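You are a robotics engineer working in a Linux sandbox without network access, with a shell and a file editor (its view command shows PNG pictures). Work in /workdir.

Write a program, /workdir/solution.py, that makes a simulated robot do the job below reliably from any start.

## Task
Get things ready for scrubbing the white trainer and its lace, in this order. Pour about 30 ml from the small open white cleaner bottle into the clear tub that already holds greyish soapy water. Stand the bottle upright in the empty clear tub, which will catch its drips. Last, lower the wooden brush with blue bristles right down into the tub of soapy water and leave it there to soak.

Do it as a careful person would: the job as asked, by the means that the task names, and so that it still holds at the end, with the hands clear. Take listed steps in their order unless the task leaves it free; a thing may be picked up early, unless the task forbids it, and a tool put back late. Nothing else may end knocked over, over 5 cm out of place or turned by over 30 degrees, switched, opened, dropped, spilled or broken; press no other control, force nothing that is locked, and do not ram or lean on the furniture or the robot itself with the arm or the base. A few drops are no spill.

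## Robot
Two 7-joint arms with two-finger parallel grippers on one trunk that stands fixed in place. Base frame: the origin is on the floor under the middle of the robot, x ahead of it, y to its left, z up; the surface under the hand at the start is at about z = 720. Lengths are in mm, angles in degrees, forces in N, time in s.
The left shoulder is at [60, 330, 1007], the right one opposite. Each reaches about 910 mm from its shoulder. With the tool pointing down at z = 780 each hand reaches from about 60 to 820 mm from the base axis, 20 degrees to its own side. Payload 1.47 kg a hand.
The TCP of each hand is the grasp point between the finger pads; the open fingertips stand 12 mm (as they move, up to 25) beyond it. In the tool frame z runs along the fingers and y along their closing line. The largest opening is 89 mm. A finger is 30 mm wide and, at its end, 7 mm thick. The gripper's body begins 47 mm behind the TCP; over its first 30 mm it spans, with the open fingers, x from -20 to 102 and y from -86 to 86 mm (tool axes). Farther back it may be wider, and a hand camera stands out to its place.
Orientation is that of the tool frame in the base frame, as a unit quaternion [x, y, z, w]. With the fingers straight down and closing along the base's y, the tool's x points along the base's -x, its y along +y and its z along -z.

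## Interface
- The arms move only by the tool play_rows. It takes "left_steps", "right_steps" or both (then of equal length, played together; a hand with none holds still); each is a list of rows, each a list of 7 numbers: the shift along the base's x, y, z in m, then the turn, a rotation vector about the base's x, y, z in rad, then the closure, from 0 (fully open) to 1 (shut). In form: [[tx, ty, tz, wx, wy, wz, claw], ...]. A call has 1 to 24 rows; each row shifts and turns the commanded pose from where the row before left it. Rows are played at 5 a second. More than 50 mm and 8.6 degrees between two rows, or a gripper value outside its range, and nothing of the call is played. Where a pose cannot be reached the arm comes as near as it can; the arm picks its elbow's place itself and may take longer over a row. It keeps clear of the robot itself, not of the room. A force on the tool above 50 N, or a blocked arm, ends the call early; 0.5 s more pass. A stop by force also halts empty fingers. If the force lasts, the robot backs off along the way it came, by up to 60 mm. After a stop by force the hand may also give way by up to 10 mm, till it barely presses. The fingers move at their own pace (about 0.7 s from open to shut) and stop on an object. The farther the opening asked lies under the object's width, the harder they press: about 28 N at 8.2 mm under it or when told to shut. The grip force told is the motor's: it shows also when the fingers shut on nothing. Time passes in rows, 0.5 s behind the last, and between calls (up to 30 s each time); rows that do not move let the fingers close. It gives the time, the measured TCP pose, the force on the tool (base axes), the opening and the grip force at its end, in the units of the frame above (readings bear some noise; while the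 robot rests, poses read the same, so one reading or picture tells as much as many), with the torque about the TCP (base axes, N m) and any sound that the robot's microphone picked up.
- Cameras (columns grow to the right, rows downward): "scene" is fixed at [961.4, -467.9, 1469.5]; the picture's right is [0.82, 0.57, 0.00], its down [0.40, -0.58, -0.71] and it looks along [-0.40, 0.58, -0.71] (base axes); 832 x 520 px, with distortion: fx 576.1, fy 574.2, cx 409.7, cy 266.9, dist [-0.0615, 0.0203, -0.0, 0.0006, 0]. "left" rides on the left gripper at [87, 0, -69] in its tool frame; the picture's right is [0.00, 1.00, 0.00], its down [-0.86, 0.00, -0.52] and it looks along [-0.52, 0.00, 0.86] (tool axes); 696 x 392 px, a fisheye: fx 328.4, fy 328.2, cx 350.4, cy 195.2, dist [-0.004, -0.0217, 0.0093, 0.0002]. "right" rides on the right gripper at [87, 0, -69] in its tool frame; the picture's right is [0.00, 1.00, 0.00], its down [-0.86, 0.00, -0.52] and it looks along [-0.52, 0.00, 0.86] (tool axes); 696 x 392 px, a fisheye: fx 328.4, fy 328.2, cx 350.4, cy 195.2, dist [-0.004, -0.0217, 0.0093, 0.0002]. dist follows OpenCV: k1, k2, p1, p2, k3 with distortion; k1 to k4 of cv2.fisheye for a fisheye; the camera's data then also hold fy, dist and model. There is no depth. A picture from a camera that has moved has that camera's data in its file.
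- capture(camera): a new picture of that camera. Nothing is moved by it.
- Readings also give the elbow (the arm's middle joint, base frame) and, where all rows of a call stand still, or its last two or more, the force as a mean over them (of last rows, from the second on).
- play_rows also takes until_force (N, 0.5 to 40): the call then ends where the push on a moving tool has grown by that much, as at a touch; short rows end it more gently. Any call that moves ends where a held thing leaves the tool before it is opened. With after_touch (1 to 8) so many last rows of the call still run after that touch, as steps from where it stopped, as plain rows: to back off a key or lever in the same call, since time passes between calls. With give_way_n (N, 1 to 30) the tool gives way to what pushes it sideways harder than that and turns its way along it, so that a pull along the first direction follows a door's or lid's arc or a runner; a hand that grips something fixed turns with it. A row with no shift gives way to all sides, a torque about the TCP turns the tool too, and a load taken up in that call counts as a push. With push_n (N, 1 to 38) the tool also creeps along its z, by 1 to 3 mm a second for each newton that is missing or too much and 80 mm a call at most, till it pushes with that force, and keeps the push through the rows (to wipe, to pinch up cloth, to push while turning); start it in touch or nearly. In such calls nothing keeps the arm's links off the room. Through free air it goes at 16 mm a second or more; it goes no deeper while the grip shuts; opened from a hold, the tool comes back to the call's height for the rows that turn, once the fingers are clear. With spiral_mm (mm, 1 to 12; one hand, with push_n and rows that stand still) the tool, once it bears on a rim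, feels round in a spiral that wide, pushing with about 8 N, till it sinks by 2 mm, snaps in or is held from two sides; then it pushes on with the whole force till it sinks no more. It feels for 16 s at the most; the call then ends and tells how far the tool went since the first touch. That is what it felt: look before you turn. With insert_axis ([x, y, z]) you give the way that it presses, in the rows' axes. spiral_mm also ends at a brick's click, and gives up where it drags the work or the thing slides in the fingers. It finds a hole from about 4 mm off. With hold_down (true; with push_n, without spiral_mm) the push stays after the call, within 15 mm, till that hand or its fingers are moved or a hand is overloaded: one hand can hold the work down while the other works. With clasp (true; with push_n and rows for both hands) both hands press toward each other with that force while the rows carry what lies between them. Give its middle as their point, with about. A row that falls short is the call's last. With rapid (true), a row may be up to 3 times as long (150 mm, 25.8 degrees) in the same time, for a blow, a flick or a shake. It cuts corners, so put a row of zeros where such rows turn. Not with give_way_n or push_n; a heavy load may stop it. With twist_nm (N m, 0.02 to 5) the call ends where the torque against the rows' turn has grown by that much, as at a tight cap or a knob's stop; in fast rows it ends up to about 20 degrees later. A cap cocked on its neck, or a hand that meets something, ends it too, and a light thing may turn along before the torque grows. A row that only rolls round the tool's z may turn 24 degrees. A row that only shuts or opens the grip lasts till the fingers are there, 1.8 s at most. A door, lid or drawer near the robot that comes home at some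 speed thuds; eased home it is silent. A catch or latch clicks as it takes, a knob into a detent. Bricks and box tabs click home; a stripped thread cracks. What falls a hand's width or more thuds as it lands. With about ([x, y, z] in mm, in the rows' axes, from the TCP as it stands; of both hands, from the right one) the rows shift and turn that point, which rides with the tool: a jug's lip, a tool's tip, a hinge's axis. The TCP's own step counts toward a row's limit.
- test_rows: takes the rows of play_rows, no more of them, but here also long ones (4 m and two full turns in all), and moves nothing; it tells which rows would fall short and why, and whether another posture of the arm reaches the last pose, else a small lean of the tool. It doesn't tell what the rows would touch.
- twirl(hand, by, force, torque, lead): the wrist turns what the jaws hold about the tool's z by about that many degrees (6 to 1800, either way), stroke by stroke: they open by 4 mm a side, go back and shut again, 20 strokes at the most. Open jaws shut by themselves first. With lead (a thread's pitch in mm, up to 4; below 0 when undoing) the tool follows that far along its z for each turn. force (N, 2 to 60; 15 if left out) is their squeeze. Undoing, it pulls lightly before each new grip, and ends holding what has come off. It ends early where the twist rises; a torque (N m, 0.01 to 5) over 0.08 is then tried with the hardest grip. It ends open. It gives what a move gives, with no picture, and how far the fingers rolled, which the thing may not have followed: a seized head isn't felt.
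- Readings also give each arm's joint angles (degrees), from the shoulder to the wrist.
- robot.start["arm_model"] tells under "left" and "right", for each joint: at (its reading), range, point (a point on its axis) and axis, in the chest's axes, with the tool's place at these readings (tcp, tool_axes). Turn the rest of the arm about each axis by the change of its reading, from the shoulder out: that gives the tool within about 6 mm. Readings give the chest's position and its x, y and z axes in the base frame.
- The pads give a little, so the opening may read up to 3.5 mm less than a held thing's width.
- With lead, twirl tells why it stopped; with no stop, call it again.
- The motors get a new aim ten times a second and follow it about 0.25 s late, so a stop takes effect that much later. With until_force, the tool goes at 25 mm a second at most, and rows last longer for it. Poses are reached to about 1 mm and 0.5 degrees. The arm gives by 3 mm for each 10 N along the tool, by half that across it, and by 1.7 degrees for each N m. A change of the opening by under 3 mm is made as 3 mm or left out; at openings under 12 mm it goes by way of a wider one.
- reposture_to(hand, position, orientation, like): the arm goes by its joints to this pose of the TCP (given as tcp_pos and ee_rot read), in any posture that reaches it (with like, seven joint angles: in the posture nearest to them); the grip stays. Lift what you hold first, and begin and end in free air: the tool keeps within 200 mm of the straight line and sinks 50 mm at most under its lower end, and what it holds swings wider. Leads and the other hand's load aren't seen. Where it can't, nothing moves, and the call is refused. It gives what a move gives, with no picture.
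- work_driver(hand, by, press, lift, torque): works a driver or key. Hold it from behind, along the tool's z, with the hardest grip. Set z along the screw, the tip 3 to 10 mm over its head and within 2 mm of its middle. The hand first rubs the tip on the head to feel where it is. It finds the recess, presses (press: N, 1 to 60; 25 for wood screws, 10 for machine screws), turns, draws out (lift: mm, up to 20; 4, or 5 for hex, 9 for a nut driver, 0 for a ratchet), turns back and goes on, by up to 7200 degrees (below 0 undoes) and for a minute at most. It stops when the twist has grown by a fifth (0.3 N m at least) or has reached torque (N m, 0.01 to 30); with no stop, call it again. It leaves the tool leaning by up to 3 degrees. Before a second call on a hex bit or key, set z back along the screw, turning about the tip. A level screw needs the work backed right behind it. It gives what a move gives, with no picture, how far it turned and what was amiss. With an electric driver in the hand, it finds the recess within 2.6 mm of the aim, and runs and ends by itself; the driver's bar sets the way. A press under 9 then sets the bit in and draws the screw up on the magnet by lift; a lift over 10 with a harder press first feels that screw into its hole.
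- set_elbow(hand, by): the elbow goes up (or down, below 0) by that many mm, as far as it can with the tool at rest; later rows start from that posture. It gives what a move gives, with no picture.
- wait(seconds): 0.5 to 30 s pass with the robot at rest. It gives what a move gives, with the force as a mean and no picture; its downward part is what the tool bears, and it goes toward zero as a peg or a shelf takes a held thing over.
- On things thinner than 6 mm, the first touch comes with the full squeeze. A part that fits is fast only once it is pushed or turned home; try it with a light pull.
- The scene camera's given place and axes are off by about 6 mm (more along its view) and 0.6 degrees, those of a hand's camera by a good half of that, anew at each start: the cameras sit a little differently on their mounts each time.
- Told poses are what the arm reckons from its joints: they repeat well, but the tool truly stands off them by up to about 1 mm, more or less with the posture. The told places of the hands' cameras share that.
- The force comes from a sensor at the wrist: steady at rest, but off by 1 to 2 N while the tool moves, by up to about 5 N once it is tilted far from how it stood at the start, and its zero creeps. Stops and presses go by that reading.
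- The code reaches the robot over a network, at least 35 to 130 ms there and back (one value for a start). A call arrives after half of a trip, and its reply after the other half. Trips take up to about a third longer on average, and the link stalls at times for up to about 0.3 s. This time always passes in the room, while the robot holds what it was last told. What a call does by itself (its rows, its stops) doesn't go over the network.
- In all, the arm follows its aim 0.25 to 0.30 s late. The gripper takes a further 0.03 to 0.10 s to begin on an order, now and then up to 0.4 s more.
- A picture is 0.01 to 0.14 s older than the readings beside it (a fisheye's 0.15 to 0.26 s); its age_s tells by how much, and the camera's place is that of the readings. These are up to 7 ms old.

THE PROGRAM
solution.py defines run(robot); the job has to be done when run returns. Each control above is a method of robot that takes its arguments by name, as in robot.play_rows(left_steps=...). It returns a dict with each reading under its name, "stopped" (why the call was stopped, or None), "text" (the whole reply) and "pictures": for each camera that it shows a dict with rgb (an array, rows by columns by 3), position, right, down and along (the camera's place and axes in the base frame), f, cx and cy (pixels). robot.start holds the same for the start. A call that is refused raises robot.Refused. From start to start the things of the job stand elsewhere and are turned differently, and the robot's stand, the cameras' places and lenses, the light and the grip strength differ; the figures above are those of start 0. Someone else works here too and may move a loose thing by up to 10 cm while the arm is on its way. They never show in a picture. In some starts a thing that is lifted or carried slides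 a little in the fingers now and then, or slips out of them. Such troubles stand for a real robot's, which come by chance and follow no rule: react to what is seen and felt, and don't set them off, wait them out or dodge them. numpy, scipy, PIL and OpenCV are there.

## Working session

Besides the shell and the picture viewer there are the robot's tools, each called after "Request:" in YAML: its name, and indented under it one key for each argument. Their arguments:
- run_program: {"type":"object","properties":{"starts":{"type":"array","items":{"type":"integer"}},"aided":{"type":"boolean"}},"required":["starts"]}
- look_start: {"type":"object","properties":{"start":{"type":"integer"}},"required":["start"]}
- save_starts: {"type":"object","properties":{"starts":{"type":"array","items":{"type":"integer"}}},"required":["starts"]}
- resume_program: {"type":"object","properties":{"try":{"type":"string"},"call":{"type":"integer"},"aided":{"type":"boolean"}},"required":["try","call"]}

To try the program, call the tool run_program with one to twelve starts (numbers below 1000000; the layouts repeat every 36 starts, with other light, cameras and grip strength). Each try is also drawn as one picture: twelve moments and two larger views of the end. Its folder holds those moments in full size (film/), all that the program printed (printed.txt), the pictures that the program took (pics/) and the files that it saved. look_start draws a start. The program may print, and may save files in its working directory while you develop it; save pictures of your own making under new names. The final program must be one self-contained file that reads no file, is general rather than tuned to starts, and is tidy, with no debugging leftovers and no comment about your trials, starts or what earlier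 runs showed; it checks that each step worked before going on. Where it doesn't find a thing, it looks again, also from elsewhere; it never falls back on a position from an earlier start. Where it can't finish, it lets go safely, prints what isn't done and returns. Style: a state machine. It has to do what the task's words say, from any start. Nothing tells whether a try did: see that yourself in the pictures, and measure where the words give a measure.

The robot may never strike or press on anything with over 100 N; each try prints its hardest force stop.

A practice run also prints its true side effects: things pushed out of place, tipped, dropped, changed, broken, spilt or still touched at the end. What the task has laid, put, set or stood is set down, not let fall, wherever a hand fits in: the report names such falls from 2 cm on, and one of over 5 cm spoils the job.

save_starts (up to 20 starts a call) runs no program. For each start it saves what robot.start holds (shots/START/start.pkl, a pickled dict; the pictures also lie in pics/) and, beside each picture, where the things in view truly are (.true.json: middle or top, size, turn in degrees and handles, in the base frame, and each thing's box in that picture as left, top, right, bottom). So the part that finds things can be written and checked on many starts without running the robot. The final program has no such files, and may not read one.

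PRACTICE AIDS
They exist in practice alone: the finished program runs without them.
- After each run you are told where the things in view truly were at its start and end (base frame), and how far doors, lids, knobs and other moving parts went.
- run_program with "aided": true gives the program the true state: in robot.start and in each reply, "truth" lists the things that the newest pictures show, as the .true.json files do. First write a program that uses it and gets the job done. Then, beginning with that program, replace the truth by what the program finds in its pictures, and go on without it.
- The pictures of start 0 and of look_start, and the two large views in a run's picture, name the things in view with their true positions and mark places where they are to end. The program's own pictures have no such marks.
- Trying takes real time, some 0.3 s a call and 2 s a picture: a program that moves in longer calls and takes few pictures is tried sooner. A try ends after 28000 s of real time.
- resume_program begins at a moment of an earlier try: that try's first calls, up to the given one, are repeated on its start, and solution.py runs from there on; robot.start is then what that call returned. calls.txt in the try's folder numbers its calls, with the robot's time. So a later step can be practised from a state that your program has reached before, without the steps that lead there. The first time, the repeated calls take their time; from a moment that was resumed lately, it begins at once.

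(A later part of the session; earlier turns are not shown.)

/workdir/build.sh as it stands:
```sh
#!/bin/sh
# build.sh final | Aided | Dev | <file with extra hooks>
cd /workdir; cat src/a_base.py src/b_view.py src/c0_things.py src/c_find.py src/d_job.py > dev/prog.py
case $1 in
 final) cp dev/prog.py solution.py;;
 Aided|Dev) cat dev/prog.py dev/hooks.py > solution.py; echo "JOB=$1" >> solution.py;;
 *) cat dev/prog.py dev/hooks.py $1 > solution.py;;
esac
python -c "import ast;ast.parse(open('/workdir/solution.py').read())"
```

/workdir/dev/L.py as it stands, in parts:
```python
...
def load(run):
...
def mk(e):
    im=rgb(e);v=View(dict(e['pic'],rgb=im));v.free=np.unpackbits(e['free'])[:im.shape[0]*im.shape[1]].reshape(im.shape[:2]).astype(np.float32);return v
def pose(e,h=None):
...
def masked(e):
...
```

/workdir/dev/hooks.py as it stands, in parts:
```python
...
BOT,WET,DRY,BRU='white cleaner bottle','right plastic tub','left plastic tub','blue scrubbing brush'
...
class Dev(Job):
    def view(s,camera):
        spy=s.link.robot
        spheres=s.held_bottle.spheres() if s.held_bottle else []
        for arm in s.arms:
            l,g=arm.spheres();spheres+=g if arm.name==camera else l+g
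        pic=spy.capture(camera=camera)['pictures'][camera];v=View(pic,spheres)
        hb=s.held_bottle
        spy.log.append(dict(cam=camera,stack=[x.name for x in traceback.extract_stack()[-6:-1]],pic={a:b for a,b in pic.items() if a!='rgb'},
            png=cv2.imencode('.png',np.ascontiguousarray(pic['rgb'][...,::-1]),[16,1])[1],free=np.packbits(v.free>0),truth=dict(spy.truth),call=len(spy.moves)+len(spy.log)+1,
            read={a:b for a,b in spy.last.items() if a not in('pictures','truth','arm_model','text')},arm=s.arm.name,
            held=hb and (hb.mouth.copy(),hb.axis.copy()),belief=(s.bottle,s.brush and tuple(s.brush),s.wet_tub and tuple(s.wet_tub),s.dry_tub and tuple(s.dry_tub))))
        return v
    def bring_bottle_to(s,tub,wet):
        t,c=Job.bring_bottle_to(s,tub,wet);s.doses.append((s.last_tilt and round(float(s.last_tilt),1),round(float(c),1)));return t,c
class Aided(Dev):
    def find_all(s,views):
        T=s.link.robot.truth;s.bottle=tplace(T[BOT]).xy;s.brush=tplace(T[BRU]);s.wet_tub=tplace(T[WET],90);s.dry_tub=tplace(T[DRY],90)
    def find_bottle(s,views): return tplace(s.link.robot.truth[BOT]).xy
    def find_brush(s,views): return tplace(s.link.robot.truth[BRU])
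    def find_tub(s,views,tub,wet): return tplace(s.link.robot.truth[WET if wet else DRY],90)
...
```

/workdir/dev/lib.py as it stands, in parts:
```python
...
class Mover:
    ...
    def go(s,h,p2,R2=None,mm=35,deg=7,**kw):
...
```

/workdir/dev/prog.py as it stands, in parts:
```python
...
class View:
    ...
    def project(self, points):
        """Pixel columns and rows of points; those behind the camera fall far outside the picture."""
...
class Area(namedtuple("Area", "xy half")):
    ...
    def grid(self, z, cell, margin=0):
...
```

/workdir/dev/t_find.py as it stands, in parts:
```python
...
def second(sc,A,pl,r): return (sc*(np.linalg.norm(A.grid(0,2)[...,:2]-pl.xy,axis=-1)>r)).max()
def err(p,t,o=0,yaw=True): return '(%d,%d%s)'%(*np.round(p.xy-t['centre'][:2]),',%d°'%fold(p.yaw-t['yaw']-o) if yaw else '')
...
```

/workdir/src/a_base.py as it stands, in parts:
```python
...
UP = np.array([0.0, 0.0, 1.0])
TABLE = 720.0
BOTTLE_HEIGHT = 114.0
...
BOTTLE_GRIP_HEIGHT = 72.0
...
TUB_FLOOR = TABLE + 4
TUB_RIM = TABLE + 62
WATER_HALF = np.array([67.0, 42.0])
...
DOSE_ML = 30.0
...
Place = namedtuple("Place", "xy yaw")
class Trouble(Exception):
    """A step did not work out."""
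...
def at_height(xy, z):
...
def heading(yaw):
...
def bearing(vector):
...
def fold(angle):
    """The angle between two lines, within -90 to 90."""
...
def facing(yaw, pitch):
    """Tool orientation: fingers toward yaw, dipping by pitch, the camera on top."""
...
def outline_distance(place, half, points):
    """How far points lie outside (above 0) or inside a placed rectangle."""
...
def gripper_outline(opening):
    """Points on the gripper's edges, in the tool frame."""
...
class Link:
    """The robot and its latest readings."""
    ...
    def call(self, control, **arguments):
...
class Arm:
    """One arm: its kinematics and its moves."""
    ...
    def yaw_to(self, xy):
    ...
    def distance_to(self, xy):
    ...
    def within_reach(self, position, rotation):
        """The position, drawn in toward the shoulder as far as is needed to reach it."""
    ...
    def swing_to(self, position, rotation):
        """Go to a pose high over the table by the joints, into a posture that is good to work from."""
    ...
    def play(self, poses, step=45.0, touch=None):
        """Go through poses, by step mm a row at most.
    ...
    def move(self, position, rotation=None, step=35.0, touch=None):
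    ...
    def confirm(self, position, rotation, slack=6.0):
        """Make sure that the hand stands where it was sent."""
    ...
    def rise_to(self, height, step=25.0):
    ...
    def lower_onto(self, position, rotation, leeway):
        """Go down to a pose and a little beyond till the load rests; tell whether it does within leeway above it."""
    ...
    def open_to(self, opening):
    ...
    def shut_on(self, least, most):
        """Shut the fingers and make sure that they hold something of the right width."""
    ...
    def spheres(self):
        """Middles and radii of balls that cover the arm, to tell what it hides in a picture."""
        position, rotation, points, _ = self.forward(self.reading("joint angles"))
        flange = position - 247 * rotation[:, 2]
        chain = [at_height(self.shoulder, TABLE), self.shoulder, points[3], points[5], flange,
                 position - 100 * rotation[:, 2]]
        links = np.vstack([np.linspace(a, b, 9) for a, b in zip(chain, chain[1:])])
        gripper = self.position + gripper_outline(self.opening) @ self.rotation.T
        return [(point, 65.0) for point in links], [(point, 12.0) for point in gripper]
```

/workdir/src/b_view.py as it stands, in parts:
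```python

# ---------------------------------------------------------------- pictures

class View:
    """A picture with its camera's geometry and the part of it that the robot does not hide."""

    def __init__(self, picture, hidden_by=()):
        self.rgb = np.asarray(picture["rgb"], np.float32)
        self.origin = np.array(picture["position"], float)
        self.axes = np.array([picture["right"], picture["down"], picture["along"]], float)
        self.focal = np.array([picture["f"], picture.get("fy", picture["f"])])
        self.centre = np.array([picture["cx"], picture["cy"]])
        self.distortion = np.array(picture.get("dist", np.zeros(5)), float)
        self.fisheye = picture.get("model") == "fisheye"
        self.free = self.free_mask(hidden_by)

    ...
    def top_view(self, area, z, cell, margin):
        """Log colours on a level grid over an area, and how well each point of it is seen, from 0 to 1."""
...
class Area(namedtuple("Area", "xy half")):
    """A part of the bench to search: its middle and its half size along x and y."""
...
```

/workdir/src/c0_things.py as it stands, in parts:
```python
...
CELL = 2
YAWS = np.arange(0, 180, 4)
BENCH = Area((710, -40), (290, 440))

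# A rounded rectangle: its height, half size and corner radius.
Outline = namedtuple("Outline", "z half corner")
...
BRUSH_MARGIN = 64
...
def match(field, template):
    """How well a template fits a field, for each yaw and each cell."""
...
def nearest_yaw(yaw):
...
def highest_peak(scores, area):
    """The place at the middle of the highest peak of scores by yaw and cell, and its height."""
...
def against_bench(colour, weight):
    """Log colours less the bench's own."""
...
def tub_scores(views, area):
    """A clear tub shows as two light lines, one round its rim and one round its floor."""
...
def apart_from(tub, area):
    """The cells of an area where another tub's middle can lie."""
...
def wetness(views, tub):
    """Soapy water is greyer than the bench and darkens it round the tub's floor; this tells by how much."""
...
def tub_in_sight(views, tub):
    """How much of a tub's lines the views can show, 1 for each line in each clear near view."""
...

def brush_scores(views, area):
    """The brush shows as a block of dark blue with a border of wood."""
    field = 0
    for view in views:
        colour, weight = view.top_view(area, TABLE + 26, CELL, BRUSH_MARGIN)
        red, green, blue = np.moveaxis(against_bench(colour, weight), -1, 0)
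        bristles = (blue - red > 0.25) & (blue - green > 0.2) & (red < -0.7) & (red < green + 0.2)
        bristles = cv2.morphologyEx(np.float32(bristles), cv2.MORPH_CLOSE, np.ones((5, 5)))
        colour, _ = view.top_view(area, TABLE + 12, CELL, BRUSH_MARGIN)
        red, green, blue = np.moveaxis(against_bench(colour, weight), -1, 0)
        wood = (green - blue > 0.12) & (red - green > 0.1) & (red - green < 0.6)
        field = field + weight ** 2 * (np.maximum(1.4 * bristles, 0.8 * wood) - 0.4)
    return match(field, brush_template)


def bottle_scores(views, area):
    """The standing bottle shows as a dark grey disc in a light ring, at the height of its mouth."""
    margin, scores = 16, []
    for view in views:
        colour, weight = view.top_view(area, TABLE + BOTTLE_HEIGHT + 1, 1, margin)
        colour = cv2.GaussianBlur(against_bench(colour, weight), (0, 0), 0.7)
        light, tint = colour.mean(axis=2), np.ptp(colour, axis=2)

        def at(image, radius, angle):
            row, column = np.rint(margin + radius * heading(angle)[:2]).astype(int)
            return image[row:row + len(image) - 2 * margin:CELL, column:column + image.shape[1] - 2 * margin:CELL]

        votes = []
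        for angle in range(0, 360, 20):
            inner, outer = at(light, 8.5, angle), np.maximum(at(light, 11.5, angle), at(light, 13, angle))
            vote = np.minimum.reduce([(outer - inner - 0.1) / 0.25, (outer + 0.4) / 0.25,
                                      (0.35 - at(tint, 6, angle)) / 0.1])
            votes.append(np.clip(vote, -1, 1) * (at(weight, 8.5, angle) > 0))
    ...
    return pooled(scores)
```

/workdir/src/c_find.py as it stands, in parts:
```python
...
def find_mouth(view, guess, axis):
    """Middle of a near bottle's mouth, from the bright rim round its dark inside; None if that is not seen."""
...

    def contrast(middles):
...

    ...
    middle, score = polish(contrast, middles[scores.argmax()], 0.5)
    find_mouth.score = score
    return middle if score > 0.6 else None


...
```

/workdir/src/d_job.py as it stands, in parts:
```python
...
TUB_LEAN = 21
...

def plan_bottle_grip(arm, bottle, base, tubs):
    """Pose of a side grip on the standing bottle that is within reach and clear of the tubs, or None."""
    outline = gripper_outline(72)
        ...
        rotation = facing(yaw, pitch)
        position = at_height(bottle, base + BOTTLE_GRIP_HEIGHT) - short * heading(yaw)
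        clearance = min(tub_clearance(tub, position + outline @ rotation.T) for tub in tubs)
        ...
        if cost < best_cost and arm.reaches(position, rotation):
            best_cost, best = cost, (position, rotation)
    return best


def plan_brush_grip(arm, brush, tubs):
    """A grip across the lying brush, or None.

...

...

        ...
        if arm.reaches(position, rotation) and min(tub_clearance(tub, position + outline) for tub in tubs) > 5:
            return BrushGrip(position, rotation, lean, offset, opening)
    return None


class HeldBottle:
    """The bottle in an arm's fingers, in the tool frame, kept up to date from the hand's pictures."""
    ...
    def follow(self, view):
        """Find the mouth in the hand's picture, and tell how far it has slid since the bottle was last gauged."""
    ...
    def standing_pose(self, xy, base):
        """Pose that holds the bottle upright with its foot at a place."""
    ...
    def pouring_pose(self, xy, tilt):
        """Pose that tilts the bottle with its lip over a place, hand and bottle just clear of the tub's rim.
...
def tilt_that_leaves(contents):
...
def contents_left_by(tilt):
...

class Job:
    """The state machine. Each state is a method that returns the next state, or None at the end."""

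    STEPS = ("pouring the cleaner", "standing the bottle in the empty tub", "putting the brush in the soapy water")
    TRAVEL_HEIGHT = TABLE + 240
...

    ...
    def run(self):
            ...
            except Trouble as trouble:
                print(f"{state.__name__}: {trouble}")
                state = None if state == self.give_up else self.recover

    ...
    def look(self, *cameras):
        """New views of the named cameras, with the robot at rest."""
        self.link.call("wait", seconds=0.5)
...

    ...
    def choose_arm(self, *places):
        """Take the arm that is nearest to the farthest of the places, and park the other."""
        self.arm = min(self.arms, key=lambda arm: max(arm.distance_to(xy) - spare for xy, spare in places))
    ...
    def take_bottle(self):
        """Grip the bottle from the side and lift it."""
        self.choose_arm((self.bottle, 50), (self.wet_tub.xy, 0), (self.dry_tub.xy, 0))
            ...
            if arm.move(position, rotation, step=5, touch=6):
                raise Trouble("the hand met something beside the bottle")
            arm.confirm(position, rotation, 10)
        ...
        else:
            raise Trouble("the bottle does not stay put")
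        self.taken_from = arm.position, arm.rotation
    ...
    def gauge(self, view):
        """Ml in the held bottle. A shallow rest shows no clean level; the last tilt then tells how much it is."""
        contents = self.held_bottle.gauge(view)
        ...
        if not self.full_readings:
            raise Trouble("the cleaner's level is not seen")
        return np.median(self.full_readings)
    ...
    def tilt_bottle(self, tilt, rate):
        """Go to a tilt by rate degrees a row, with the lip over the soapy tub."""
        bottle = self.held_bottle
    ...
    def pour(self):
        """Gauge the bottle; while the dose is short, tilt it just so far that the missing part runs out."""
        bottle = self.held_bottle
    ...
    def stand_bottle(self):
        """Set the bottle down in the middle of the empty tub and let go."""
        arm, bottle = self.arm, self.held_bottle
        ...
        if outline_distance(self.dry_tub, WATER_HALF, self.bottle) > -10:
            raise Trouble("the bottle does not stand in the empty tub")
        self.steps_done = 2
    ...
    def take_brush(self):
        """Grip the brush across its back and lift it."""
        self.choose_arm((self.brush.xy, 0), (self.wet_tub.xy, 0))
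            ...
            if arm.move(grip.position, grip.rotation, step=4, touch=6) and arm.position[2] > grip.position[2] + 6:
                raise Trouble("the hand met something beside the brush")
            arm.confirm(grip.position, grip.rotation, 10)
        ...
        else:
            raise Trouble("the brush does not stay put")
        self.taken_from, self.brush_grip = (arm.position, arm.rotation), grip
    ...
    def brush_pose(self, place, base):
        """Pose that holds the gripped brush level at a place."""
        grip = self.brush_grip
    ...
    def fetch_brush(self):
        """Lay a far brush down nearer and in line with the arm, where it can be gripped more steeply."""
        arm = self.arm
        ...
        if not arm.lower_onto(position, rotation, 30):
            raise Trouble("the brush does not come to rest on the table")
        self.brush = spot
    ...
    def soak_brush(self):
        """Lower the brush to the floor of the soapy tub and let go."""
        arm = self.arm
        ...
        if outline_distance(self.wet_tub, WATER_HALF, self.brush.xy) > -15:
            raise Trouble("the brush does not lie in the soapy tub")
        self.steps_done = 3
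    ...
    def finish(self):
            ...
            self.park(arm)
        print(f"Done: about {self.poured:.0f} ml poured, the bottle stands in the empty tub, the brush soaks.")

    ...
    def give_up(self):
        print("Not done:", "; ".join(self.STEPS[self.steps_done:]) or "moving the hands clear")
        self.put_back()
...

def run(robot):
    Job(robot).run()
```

View /workdir/view/a.png

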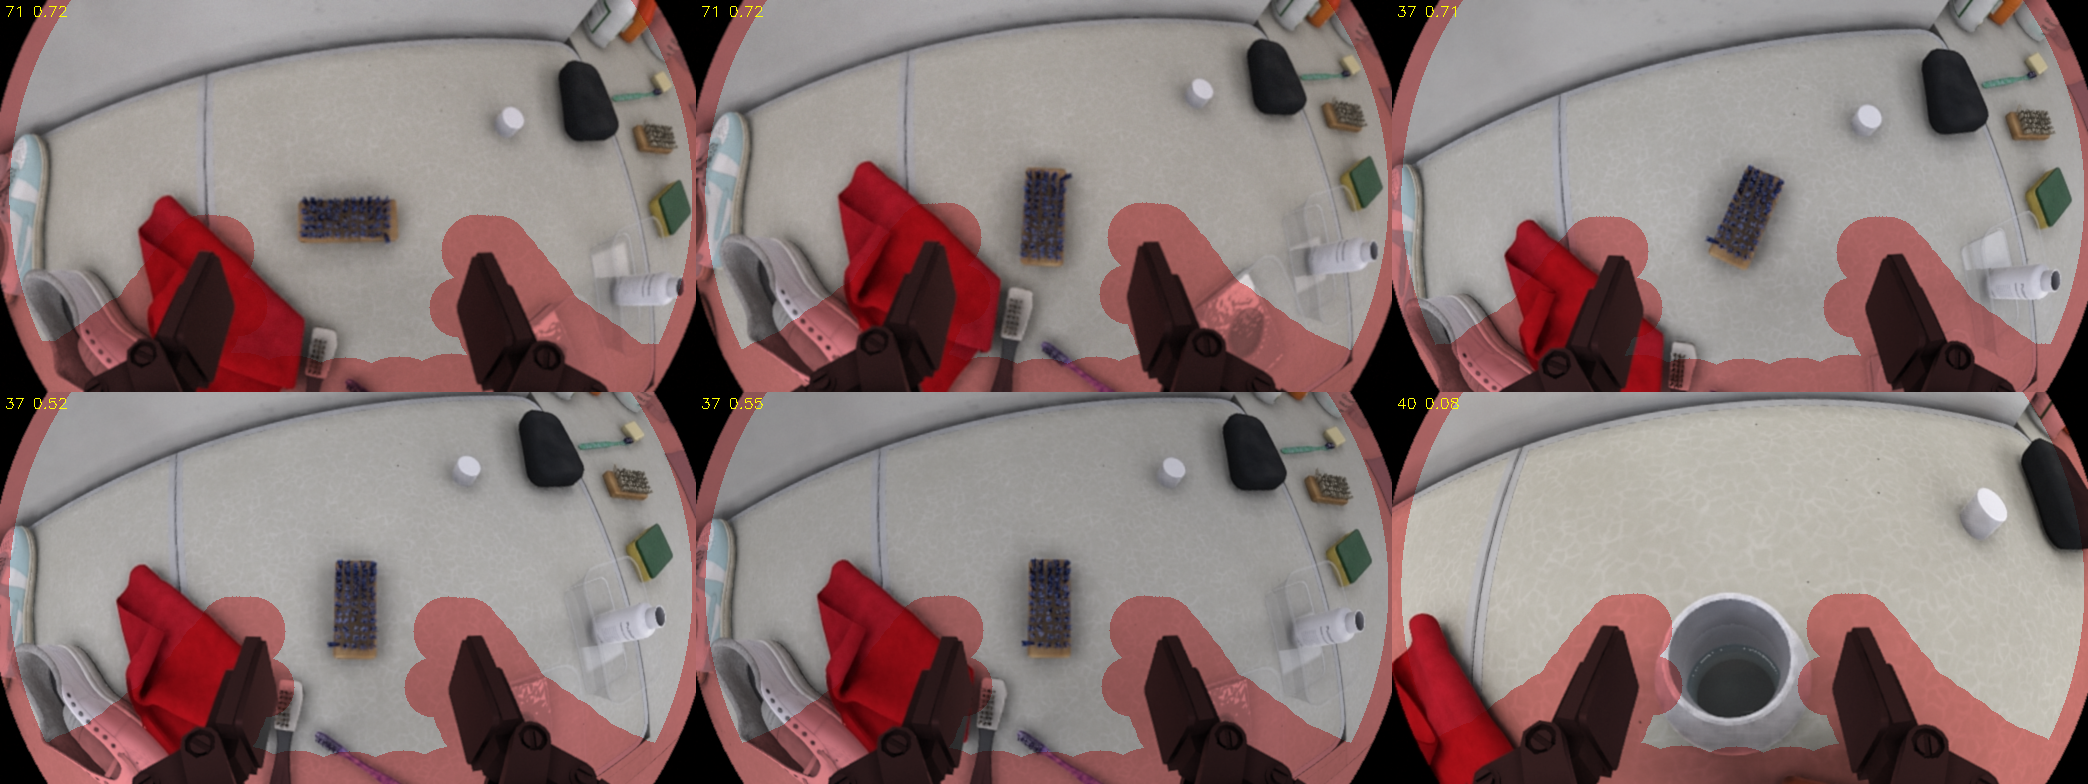

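```bash
cd /workdir && python - <<'E'
p='src/c0_things.py';s=open(p).read()
a=s.index("def brush_scores");b=s.index("def bottle_scores")
s=s[:a]+'''def brush_scores(views, area):
    """The brush shows as a dark block with tufts of blue, bordered by wood."""
    field = 0
    for view in views:
        colour, weight = view.top_view(area, TABLE + 26, CELL, BRUSH_MARGIN)
        red, green, blue = np.moveaxis(against_bench(colour, weight), -1, 0)
        tufts = (blue - red > 0.3) & (blue - green > 0.25) & (red < -0.7) & (red < green + 0.2)
        bristles = (cv2.blur(np.float32(tufts), (7, 7)) > 0.06) & (green < -0.6) & (red < green + 0.6)
        colour, _ = view.top_view(area, TABLE + 12, CELL, BRUSH_MARGIN)
        red, green, blue = np.moveaxis(against_bench(colour, weight), -1, 0)
        wood = (green - blue > 0.12) & (red - green > 0.1) & (red - green < 0.6)
        field = field + weight ** 2 * (np.maximum(1.4 * bristles, 0.9 * wood) - 0.4)
    return match(field, brush_template)


'''+s[b:]
s=s.replace("(0.35 - at(tint, 6, angle)) / 0.1","(0.55 - at(tint, 6, angle)) / 0.1")
s+='''

def find_bottle(views, area):
    place, score = highest_peak(bottle_scores(views, area), area)
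    if score < 0.25:
        raise Trouble("the bottle is not seen standing")
    return place.xy


def find_brush(views, area):
    place, score = highest_peak(brush_scores(views, area), area)
    if score < 0.2:
        raise Trouble("the brush is not seen")
    return place


def find_tubs(views):
    """The tub of soapy water and the empty tub."""
    scores, tubs = tub_scores(views, BENCH), {}
    for _ in range(4):
        tub, score = highest_peak(scores, BENCH)
        if score > max(1.0, 0.33 * tub_in_sight(views, tub)):
            tubs.setdefault(wetness(views, tub) > 0.115, tub)
        if len(tubs) == 2:
            return tubs[True], tubs[False]
        scores = scores * apart_from(tub, BENCH)
    raise Trouble("the two tubs are not both seen")


def follow_tub(views, tub, other):
    """The tub itself if it still stands there, else its new place."""
    area = Area(tub.xy, SHIFT_RANGE)
    scores = tub_scores(views, area) * apart_from(other, area)
    place, score = highest_peak(scores, area)
    here = scores[nearest_yaw(tub.yaw), SHIFT_RANGE // CELL, SHIFT_RANGE // CELL]
    if here > 0.78 * score:
        place, score = tub, here
    if score < max(0.2, 0.27 * tub_in_sight(views, place)):
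        raise Trouble("the tub is not seen")
    return place


def camera_error(view, tubs):
    """How far from their known places a far camera shows the tubs."""
    scores = sum(tub_scores([view], Area(tub.xy, 28))[[nearest_yaw(tub.yaw)]] for tub in tubs)
    offset, score = highest_peak(scores, Area((0, 0), 28))
    return at_height(offset.xy, 0) * (score > 0.4)
'''
s=s.replace("BENCH = Area((710, -40), (290, 440))\n","BENCH = Area((710, -40), (290, 440))\nSHIFT_RANGE = 112\n")
open(p,'w').write(s)
p='src/a_base.py';s=open(p).read()
s=s.replace('''        gripper = self.position + gripper_outline(self.opening) @ self.rotation.T
        return [(point, 65.0) for point in links], [(point, 12.0) for point in gripper]''','''        outline = gripper_outline(self.opening)
        gripper = self.position + np.vstack([outline, outline * (0, 1, 1)]) @ self.rotation.T
        return [(point, 65.0) for point in links], [(point, 7.0) for point in gripper]''')
open(p,'w').write(s)
E
cat > /tmp/job_new.py <<'E'
class Job:
    """The state machine. Each state is a method that returns the next state, or None at the end."""

    TRAVEL_HEIGHT = TABLE + 240
    CARRY_HEIGHT = TABLE + 205
    MOST_VISITS = 8

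    def __init__(self, robot):
        self.link = Link(robot)
        self.arms = [Arm(self.link, name) for name in ("left", "right")]
        self.arm = self.arms[0]
        self.visits = Counter()
        self.scene_error = np.zeros(3)
        self.bottle = self.brush = self.wet_tub = self.dry_tub = None
        self.held_bottle = self.brush_grip = self.taken_from = None
        self.full_readings = []
        self.last_tilt = None
        self.poured = 0.0
        self.dosed = self.bottle_stands = self.brush_soaks = False

    def run(self):
        state = self.survey
        while state:
            self.visits[state] += 1
            if self.visits[state] > self.MOST_VISITS:
                state = self.give_up
            try:
                state = state()
            except Trouble as trouble:
                print(f"{state.__name__}: {trouble}")
                state = None if state == self.give_up else self.recover

    def next_step(self):
        if not self.bottle_stands:
            return self.take_bottle
        return self.finish if self.brush_soaks else self.take_brush

    # ---- looking

    def look(self, *cameras):
        """New views of the named cameras, with the robot at rest."""
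        self.link.call("wait", seconds=0.5)
        return [self.view(camera) for camera in cameras]

    def view(self, camera):
        spheres = self.held_bottle.spheres() if self.held_bottle else []
        for arm in self.arms:
            links, gripper = arm.spheres()
            spheres += gripper if arm.name == camera else links + gripper
        picture = self.link.robot.capture(camera=camera)["pictures"][camera]
        return View(picture, spheres, self.scene_error if camera == "scene" else 0)

    def look_here(self):
        return self.look(self.arm.name, "scene")

    def look_over(self, xy, short, height, pitch):
        """Bring the working hand to stand short of a place, and look."""
        arm = self.arm
        yaw = arm.yaw_to(xy)
        rotation = facing(yaw, pitch)
        position = arm.within_reach(at_height(xy, height) - (short - 20) * heading(yaw), rotation) - 20 * heading(yaw)
        if arm.held_width:
            arm.move(position, rotation)
        else:
            arm.rise_to(self.TRAVEL_HEIGHT)
            arm.swing_to(position, rotation)
        return self.look_here()

    def locate_bottle(self, views):
        """Find the bottle near its last place, and tell how far off that was."""
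        last, self.bottle = self.bottle, find_bottle(views, Area(self.bottle, SHIFT_RANGE))
        self.bottle_stands = self.dosed and outline_distance(self.dry_tub, WATER_HALF, self.bottle) < -8
        return np.linalg.norm(self.bottle - last)

    def locate_brush(self, views):
        """Find the brush near its last place, and tell how far its ends were off."""
        last, self.brush = self.brush, find_brush(views, Area(self.brush.xy, SHIFT_RANGE))
        self.brush_soaks = outline_distance(self.wet_tub, WATER_HALF, self.brush.xy) < -12
        return np.hypot(np.linalg.norm(self.brush.xy - last.xy), fold(self.brush.yaw - last.yaw))

    def wet_tub_stayed(self, views):
        last, self.wet_tub = self.wet_tub, follow_tub(views, self.wet_tub, self.dry_tub)
        return self.wet_tub is last

    def dry_tub_stayed(self, views):
        last, self.dry_tub = self.dry_tub, follow_tub(views, self.dry_tub, self.wet_tub)
        return self.dry_tub is last

    def gauge(self, view):
        """Ml in the held bottle. A shallow rest shows no clean level; the last tilt then tells how much it is."""
        contents = self.held_bottle.gauge(view)
        if self.last_tilt:
            return contents or contents_left_by(self.last_tilt)
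        if contents:
            self.full_readings.append(contents)
        if not self.full_readings:
            raise Trouble("the cleaner's level is not seen")
        return np.median(self.full_readings)

    # ---- moves that several states share

    def choose_arm(self, *places):
        """Take the arm that is nearest to the farthest of the places, and park the other."""
        self.arm = min(self.arms, key=lambda arm: max(arm.distance_to(xy) - spare for xy, spare in places))
        self.park(*(arm for arm in self.arms if arm is not self.arm))

    def park(self, *arms):
        for arm in arms:
            position = np.array([470.0, arm.side * 400.0, 1040.0])
            if np.linalg.norm(arm.position - position) > 10:
                arm.rise_to(self.TRAVEL_HEIGHT)
                arm.swing_to(position, facing(-arm.side * 10, 45))

    def bring_bottle_to(self, xy):
        """Carry the bottle upright to where the hand sees a tub; give the views and the ml in the bottle."""
        for _ in range(3):
            pitch = self.held_bottle.pitch
            views = self.look_over(xy, 140, self.CARRY_HEIGHT, pitch)
            contents = self.gauge(views[0])
            if abs(self.held_bottle.pitch - pitch) < 2.5:
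                return views, contents
        raise Trouble("the bottle keeps turning in the fingers")

    def tilt_bottle(self, tilt, rate):
        """Go to a tilt by rate degrees a row, with the lip over the soapy tub."""
        bottle = self.held_bottle
        tilts = np.linspace(bottle.tilt, tilt, int(abs(tilt - bottle.tilt) / rate) + 2)[1:]
        poses = [bottle.pouring_pose(self.wet_tub.xy, tilt) for tilt in tilts]
        self.arm.play(poses)
        self.arm.confirm(*poses[-1])

    def brush_pose(self, place, base):
        """Pose that holds the gripped brush level at a place."""
        grip = self.brush_grip
        rotation = facing(place.yaw, 90 - grip.lean)
        position = at_height(place.xy, base + grip.position[2] - TABLE)
        return position - grip.offset * heading(place.yaw) - 16 * rotation[:, 2] * (1, 1, 0), rotation

    def let_go(self, opening):
        self.held_bottle = None
        self.arm.open_to(opening)
        self.arm.rise_to(TABLE + 165, step=10)

    def put_back(self):
        """Set what is still in the fingers down where it was taken, and let go."""
        arm = self.arm
        if arm.closure == 1 and arm.opening > 10:
            arm.held_width = None
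            position, rotation = self.taken_from
            if self.held_bottle:
                if self.held_bottle.tilt > 25:
                    self.tilt_bottle(0, 4)
                rotation = facing(bearing(rotation[:, 2]), self.held_bottle.pitch)
            if np.linalg.norm(arm.position[:2] - position[:2]) > 25:
                arm.rise_to(self.CARRY_HEIGHT)
                arm.move(arm.within_reach(at_height(position, self.CARRY_HEIGHT), rotation), rotation)
            arm.lower_onto(position, rotation, np.inf)
        self.let_go(max(arm.opening, 58))

    # ---- states

    def survey(self):
        """Find the four things from both hands, each time from somewhat other places."""
        aside = (0, 70, -70)[(self.visits[self.survey] - 1) % 3]
        views = []
        for arm in self.arms:
            arm.rise_to(self.TRAVEL_HEIGHT)
        self.park(*self.arms)
        views += self.look("left", "right")
        self.scene_error = np.zeros(3)
        scene = self.view("scene")
        for ahead, middle, pitch in ((560, -60, 48), (650, 0, 26)):
            for arm in self.arms:
                arm.swing_to(np.array([ahead, middle + aside + arm.side * 175.0, 980.0]), facing(-arm.side * 16, pitch))
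            views += self.look("left", "right")
        self.wet_tub, self.dry_tub = find_tubs(views)
        self.scene_error = camera_error(scene, (self.wet_tub, self.dry_tub))
        self.bottle, self.brush = find_bottle(views, BENCH), find_brush(views, BENCH)
        self.locate_bottle(views)
        self.locate_brush(views)
        return self.next_step()

    def take_bottle(self):
        """Grip the bottle from the side and lift it."""
        self.choose_arm((self.bottle, 50), (self.wet_tub.xy, 0), (self.dry_tub.xy, 0))
        arm, tubs = self.arm, (self.wet_tub, self.dry_tub)
        arm.open_to(72)
        self.locate_bottle(self.look_over(self.bottle, 70, self.TRAVEL_HEIGHT, 32))
        for _ in range(4):
            position, rotation = plan_bottle_grip(arm, self.bottle, tubs)
            arm.rise_to(position[2] + 85)
            arm.move(position + 85 * UP, rotation)
            if self.locate_bottle(self.look_here()) > 12:
                continue
            position, rotation = plan_bottle_grip(arm, self.bottle, tubs)
            arm.move(position + 70 * UP, rotation)
            if arm.move(position, rotation, step=5, touch=6):
                raise Trouble("the hand met something beside the bottle")
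            arm.confirm(position, rotation, 10)
            if self.locate_bottle(self.look_here()) < 10:
                break
        else:
            raise Trouble("the bottle does not stay put")
        self.taken_from = arm.position, arm.rotation
        arm.shut_on(34, 44)
        self.held_bottle = HeldBottle(arm, at_height(self.bottle, TABLE + BOTTLE_HEIGHT))
        self.gauge(self.look(arm.name)[0])
        arm.rise_to(self.CARRY_HEIGHT, step=12)
        self.held_bottle.follow(self.look(arm.name)[0])
        return self.stand_bottle if self.dosed else self.pour

    def pour(self):
        """Gauge the bottle; while the dose is short, tilt it just so far that the missing part runs out."""
        bottle = self.held_bottle
        views, contents = self.bring_bottle_to(self.wet_tub.xy)
        self.poured = np.median(self.full_readings) - contents
        missing = DOSE_ML - self.poured
        if missing < 5 or contents < 3:
            self.dosed = True
            return self.stand_bottle
        if not self.wet_tub_stayed(views):
            return self.pour
        held_back = contents - contents_left_by(self.last_tilt) if self.last_tilt else 0.0
        tilt = tilt_that_leaves(contents - missing - held_back / 2)
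        self.arm.move(*bottle.pouring_pose(self.wet_tub.xy, 0))
        self.tilt_bottle(tilt_that_leaves(contents) - 18, 4)
        views, tub = self.look_here(), self.wet_tub
        if bottle.follow(views[0]) < 3 and follow_tub(views, tub, self.dry_tub) is tub:
            self.last_tilt = tilt
            self.tilt_bottle(tilt, 1.5)
            self.link.call("wait", seconds=6)
        self.tilt_bottle(0, 4)
        return self.pour

    def stand_bottle(self):
        """Set the bottle down in the middle of the empty tub and let go."""
        arm, bottle = self.arm, self.held_bottle
        views, _ = self.bring_bottle_to(self.dry_tub.xy)
        if not self.dry_tub_stayed(views):
            return self.stand_bottle
        hover = bottle.standing_pose(self.dry_tub.xy, TUB_RIM + 25)
        arm.move(*hover)
        arm.confirm(*hover)
        views = self.look_here()
        ready = bottle.follow(views[0]) < 3 and self.dry_tub_stayed(views)
        if not (ready and arm.lower_onto(*bottle.standing_pose(self.dry_tub.xy, TUB_FLOOR), 15)):
            arm.rise_to(self.CARRY_HEIGHT)
            return self.stand_bottle
        self.bottle = self.dry_tub.xy
        self.let_go(58)
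        views = self.look_here()
        self.dry_tub_stayed(views)
        self.locate_bottle(views)
        if not self.bottle_stands:
            raise Trouble("the bottle does not stand in the empty tub")
        return self.next_step()

    def take_brush(self):
        """Grip the brush across its back and lift it."""
        self.choose_arm((self.brush.xy, 0), (self.wet_tub.xy, 0))
        arm, tubs = self.arm, (self.wet_tub, self.dry_tub)
        self.locate_brush(self.look_over(self.brush.xy, 70, self.TRAVEL_HEIGHT, 45))
        for _ in range(4):
            grip = plan_brush_grip(arm, self.brush, tubs)
            arm.open_to(grip.opening)
            hover = arm.within_reach(grip.position + 85 * UP, grip.rotation)
            arm.move(hover, grip.rotation)
            if self.locate_brush(self.look_here()) > 14:
                continue
            grip = plan_brush_grip(arm, self.brush, tubs)
            arm.open_to(grip.opening)
            arm.move(arm.within_reach(grip.position + 45 * UP, grip.rotation), grip.rotation, step=15)
            if arm.move(grip.position, grip.rotation, step=4, touch=6) and arm.position[2] > grip.position[2] + 6:
                raise Trouble("the hand met something beside the brush")
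            arm.confirm(grip.position, grip.rotation, 10)
            if self.locate_brush(self.look_here()) < 12:
                break
            arm.rise_to(hover[2])
        else:
            raise Trouble("the brush does not stay put")
        self.taken_from, self.brush_grip = (arm.position, arm.rotation), grip
        arm.shut_on(30, 50)
        arm.rise_to(arm.position[2] + 50, step=10)
        return self.soak_brush if grip.lean <= TUB_LEAN else self.fetch_brush

    def fetch_brush(self):
        """Lay a far brush down nearer and in line with the arm, where it can be gripped more steeply."""
        arm = self.arm
        yaw = arm.yaw_to(self.brush.xy)
        spot = Place(self.brush.xy - max(0, arm.distance_to(self.brush.xy) - 775) * heading(yaw)[:2], yaw)
        position, rotation = self.brush_pose(spot, TABLE)
        arm.move(position + 45 * UP, rotation, step=15)
        if not arm.lower_onto(position, rotation, 30):
            raise Trouble("the brush does not come to rest on the table")
        self.brush = spot
        self.let_go(70)
        return self.take_brush

    def soak_brush(self):
        """Lower the brush to the floor of the soapy tub and let go."""
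        arm = self.arm
        arm.rise_to(TABLE + 170)
        yaw = arm.yaw_to(self.wet_tub.xy)
        place = Place(self.wet_tub.xy, yaw + fold(self.wet_tub.yaw - yaw))
        for height in (TUB_RIM + 90, TUB_RIM + 25):
            hover = self.brush_pose(place, height)
            arm.move(*hover)
            arm.confirm(*hover)
            if not self.wet_tub_stayed(self.look_here()):
                return self.soak_brush
        if not arm.lower_onto(*self.brush_pose(place, TUB_FLOOR), 30):
            return self.soak_brush
        self.brush = place
        self.let_go(arm.opening + 8)
        views = self.look_here()
        self.wet_tub_stayed(views)
        self.locate_brush(views)
        if not self.brush_soaks:
            raise Trouble("the brush does not lie in the soapy tub")
        return self.next_step()

    def finish(self):
        self.park(*self.arms)
        print(f"Done: about {self.poured:.0f} ml poured, the bottle stands in the empty tub, the brush soaks.")

    def recover(self):
        """Put back whatever is still in the fingers, and look at everything anew."""
        self.put_back()
        return self.survey

    def give_up(self):
        steps = {"pouring the cleaner": self.dosed, "standing the bottle in the empty tub": self.bottle_stands,
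                 "putting the brush in the soapy water": self.brush_soaks}
        print("Not done:", "; ".join(step for step, done in steps.items() if not done) or "moving the hands clear")
        self.put_back()
        self.park(*self.arms)


def run(robot):
    Job(robot).run()
E
python - <<'E'
p='/workdir/src/d_job.py';s=open(p).read()
s=s[:s.index("class Job:")]+open('/tmp/job_new.py').read()
s=s.replace('''def plan_bottle_grip(arm, bottle, base, tubs):
    """Pose of a side grip on the standing bottle that is within reach and clear of the tubs, or None."""''','''def plan_bottle_grip(arm, bottle, tubs):
    """Pose of a side grip on the standing bottle that is within reach and clear of the tubs."""''')
s=s.replace("base + BOTTLE_GRIP_HEIGHT","TABLE + BOTTLE_GRIP_HEIGHT")
s=s.replace('''            best_cost, best = cost, (position, rotation)
    return best''','''            best_cost, best = cost, (position, rotation)
    if best is None:
        raise Trouble("the bottle is out of reach")
    return best''')
s=s.replace('"""A grip across the lying brush, or None.','"""A grip across the lying brush.').replace('''offset, opening)
    return None''','''offset, opening)
    raise Trouble("the brush is out of reach")''')
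open(p,'w').write(s)
p='/workdir/src/b_view.py';s=open(p).read()
s=s.replace("def __init__(self, picture, hidden_by=()):","def __init__(self, picture, hidden_by=(), error=0):").replace('''np.array(picture["position"], float)''','''np.array(picture["position"], float) - error''')
open(p,'w').write(s)
p='/workdir/dev/hooks.py';s=open(p).read()
s=s.replace("v=View(pic,spheres)","v=View(pic,spheres,s.scene_error if camera=='scene' else 0)").replace("arm=s.arm.name,","arm=s.arm.name,err=s.scene_error,")
s=s.replace('''    def bring_bottle_to(s,tub,wet):
        t,c=Job.bring_bottle_to(s,tub,wet)''','''    def bring_bottle_to(s,xy):
        t,c=Job.bring_bottle_to(s,xy)''')
s=s[:s.index("class Aided")]+s[s.index("def run(robot)"):]
open(p,'w').write(s)
p='/workdir/dev/L.py';s=open(p).read()
s=s.replace("v=View(dict(e['pic'],rgb=im));","v=View(dict(e['pic'],rgb=im),(),e.get('err',0) if e['cam']=='scene' else 0);")
open(p,'w').write(s)
E
cd /workdir; ./build.sh Dev
cd dev; python - <<'E'
from t_find import *
for d in sorted(glob.glob('/workdir/runs/01[35]_*')):
    log,mv,_=load(d);E=[e for e in log if 'survey' in e['stack']][:7];T=E[-1]['truth'];V=[mk(e) for e in E if e['cam']!='scene']
    sc=bottle_scores(V,BENCH);p,s=highest_peak(sc,BENCH);o='bot %.2f/%.2f%s'%(s,second(sc,BENCH,p,30),err(p,T[BOT],yaw=False))
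    sc=brush_scores(V,BENCH);p,s=highest_peak(sc,BENCH);o+=' bru %.2f/%.2f%s'%(s,second(sc,BENCH,p,90),err(p,T[BRU]))
    b=[];u=[]
    for e in log[7:]:
        if e['cam']=='scene' or e['held']: continue
        st=e['stack'];T=e['truth']
        if 'take_bottle' in st: A=Area(np.array(T[BOT]['centre'][:2]),20);b.append(bottle_scores([mk(e)],A).max())
        elif 'take_brush' in st: A=Area(np.array(T[BRU]['centre'][:2]),20);p,s=highest_peak(brush_scores([mk(e)],A),A);u.append((round(float(s),2),err(p,T[BRU])))
    print(d[-2:],o,'min bot %.2f'%min(b),'bru',*min(u))
E
```

```text
36 bot 1.27/0.08(-2,3) bru 0.73/0.10(-3,-3,0°) min bot 1.00 bru 0.52 (0,0,0°)
39 bot 3.66/0.08(2,4) bru 0.92/0.11(1,3,0°) min bot 0.96 bru 0.61 (4,0,1°)
68 bot 1.03/0.07(4,1) bru 1.05/-0.00(2,2,-1°) min bot 1.00 bru 0.57 (1,0,-2°)
71 bot 1.06/0.12(1,2) bru 0.71/0.09(-3,3,0°) min bot 0.99 bru 0.42 (-1,2,0°)
37 bot 3.43/0.14(-1,-4) bru 0.76/0.09(1,-4,-1°) min bot 0.84 bru 0.36 (1,-3,-2°)
38 bot 1.33/0.17(-3,1) bru 1.31/0.06(-1,1,0°) min bot 0.97 bru 0.53 (-1,3,-3°)
40 bot 1.31/0.10(6,6) bru 1.37/0.08(5,3,0°) min bot 0.08 bru 0.02 (15,15,17°)
41 bot 2.91/0.15(1,3) bru 1.08/0.06(-3,0,0°) min bot 1.00 bru 0.42 (-3,-3,2°)
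42 bot 3.33/0.15(2,4) bru 1.13/0.05(4,3,0°) min bot 1.00 bru 0.56 (7,3,0°)
43 bot 1.77/0.12(3,2) bru 1.16/0.05(3,1,0°) min bot 0.86 bru 0.48 (3,0,2°)
44 bot 0.67/0.09(-3,2) bru 1.01/0.09(-3,0,1°) min bot 0.85 bru 0.55 (-1,1,0°)
45 bot 1.06/0.14(-1,1) bru 1.20/0.05(-2,1,0°) min bot 0.77 bru 0.54 (0,1,-1°)
46 bot 2.02/0.11(-2,4) bru 1.07/0.07(-5,-1,0°) min bot 0.91 bru 0.47 (-4,0,1°)
47 bot 1.14/0.07(3,1) bru 1.39/0.05(3,0,0°) min bot 0.95 bru 0.56 (4,0,-1°)
48 bot 0.74/0.10(5,2) bru 1.11/0.07(2,0,0°) min bot 1.00 bru 0.48 (3,-1,-3°)
49 bot 0.90/0.13(-1,5) bru 0.98/0.04(-4,1,0°) min bot 1.00 bru -0.0 (-16,-12,49°)
```

```bash
cd /workdir/dev; python - <<'E'
from t_find import *
ims=[]
for d in ('015_start40','015_start49'):
    log,mv,_=load(d)
    for e in log[7:]:
        if e['cam']=='scene' or e['held']: continue
        st=e['stack'];T=e['truth'];v=mk(e)
        if 'take_bottle' in st: c=T[BOT]['centre'];A=Area(np.array(c[:2]),20);s=bottle_scores([v],A).max()
        elif 'take_brush' in st: c=T[BRU]['centre'];A=Area(np.array(c[:2]),20);s=brush_scores([v],A).max()
        else: continue
        if s<.2:
            print(d,c,s,e['read'][e['cam']+'_tcp_pos'],v.origin,e['pic'].get('age_s'));im=masked(e);u=v.project(np.array(c,float)+(0,0,57*('take_bottle' in st)));cv2.circle(im,tuple(u.astype(int).tolist()),3,(255,255,0),-1);ims.append(im)
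grid(ims,3,'a')
E
```

```text
015_start40 [810.0, 221.0, 777.0] 0.08042051 [804.6, 222.0, 791.7] [797.4 221.7 901. ] 0.22
015_start40 [728.0, 69.0, 737.0] 0.021543624 [725.0, 166.2, 750.3] [762.9 243.7 818.4] 0.219
015_start49 [755.0, 178.0, 737.0] -1.7857972e-09 [826.6, 133.1, 754.4] [880.  153.7 849. ] 0.198
```

View /workdir/view/a.png

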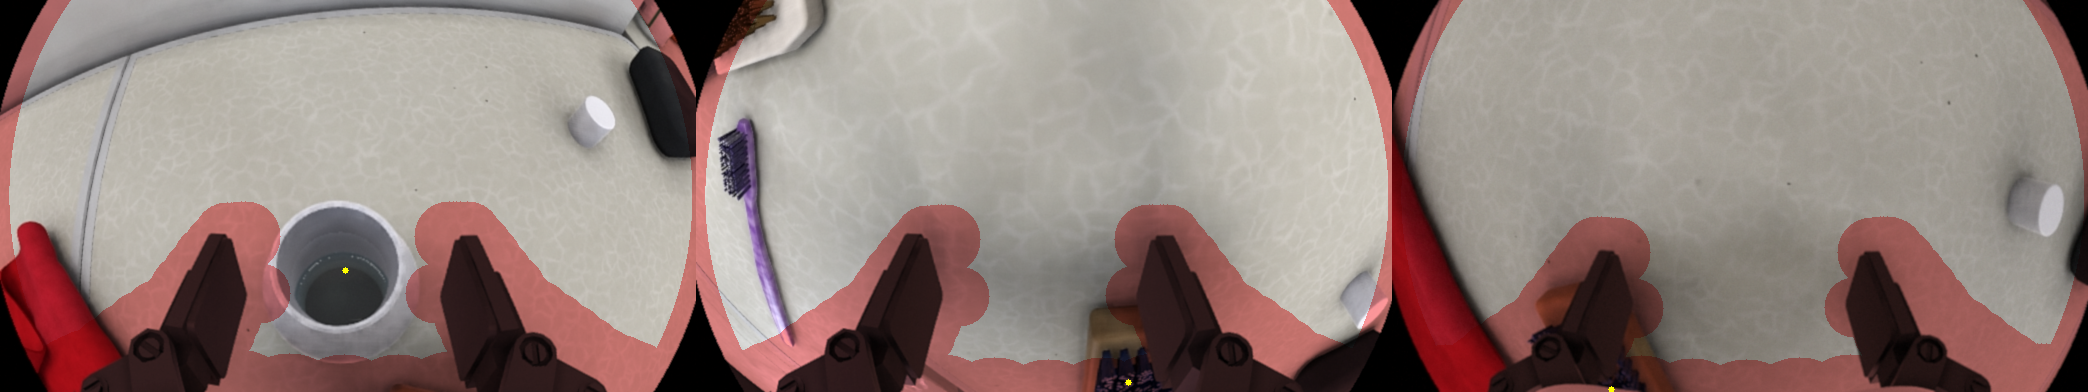

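```bash
cd /workdir && python - <<'E'
p='/workdir/src/d_job.py';s=open(p).read()
s=s.replace('''            if self.locate_bottle(self.look_here()) < 10:
                break
''','''            views = self.look_here()
            mouth = find_mouth(views[0], at_height(self.bottle, TABLE + BOTTLE_HEIGHT), UP)
            if mouth is not None and np.linalg.norm(mouth[:2] - self.bottle) < 10:
                break
            self.locate_bottle(views)
''')
s=s.replace("HeldBottle(arm, at_height(self.bottle, TABLE + BOTTLE_HEIGHT))","HeldBottle(arm, mouth)")
open(p,'w').write(s)
p='/workdir/src/c_find.py';s=open(p).read()
s=s.replace("    find_mouth.score = score\n","")
open(p,'w').write(s)
E
./build.sh Dev
```

```text
(no output)
```

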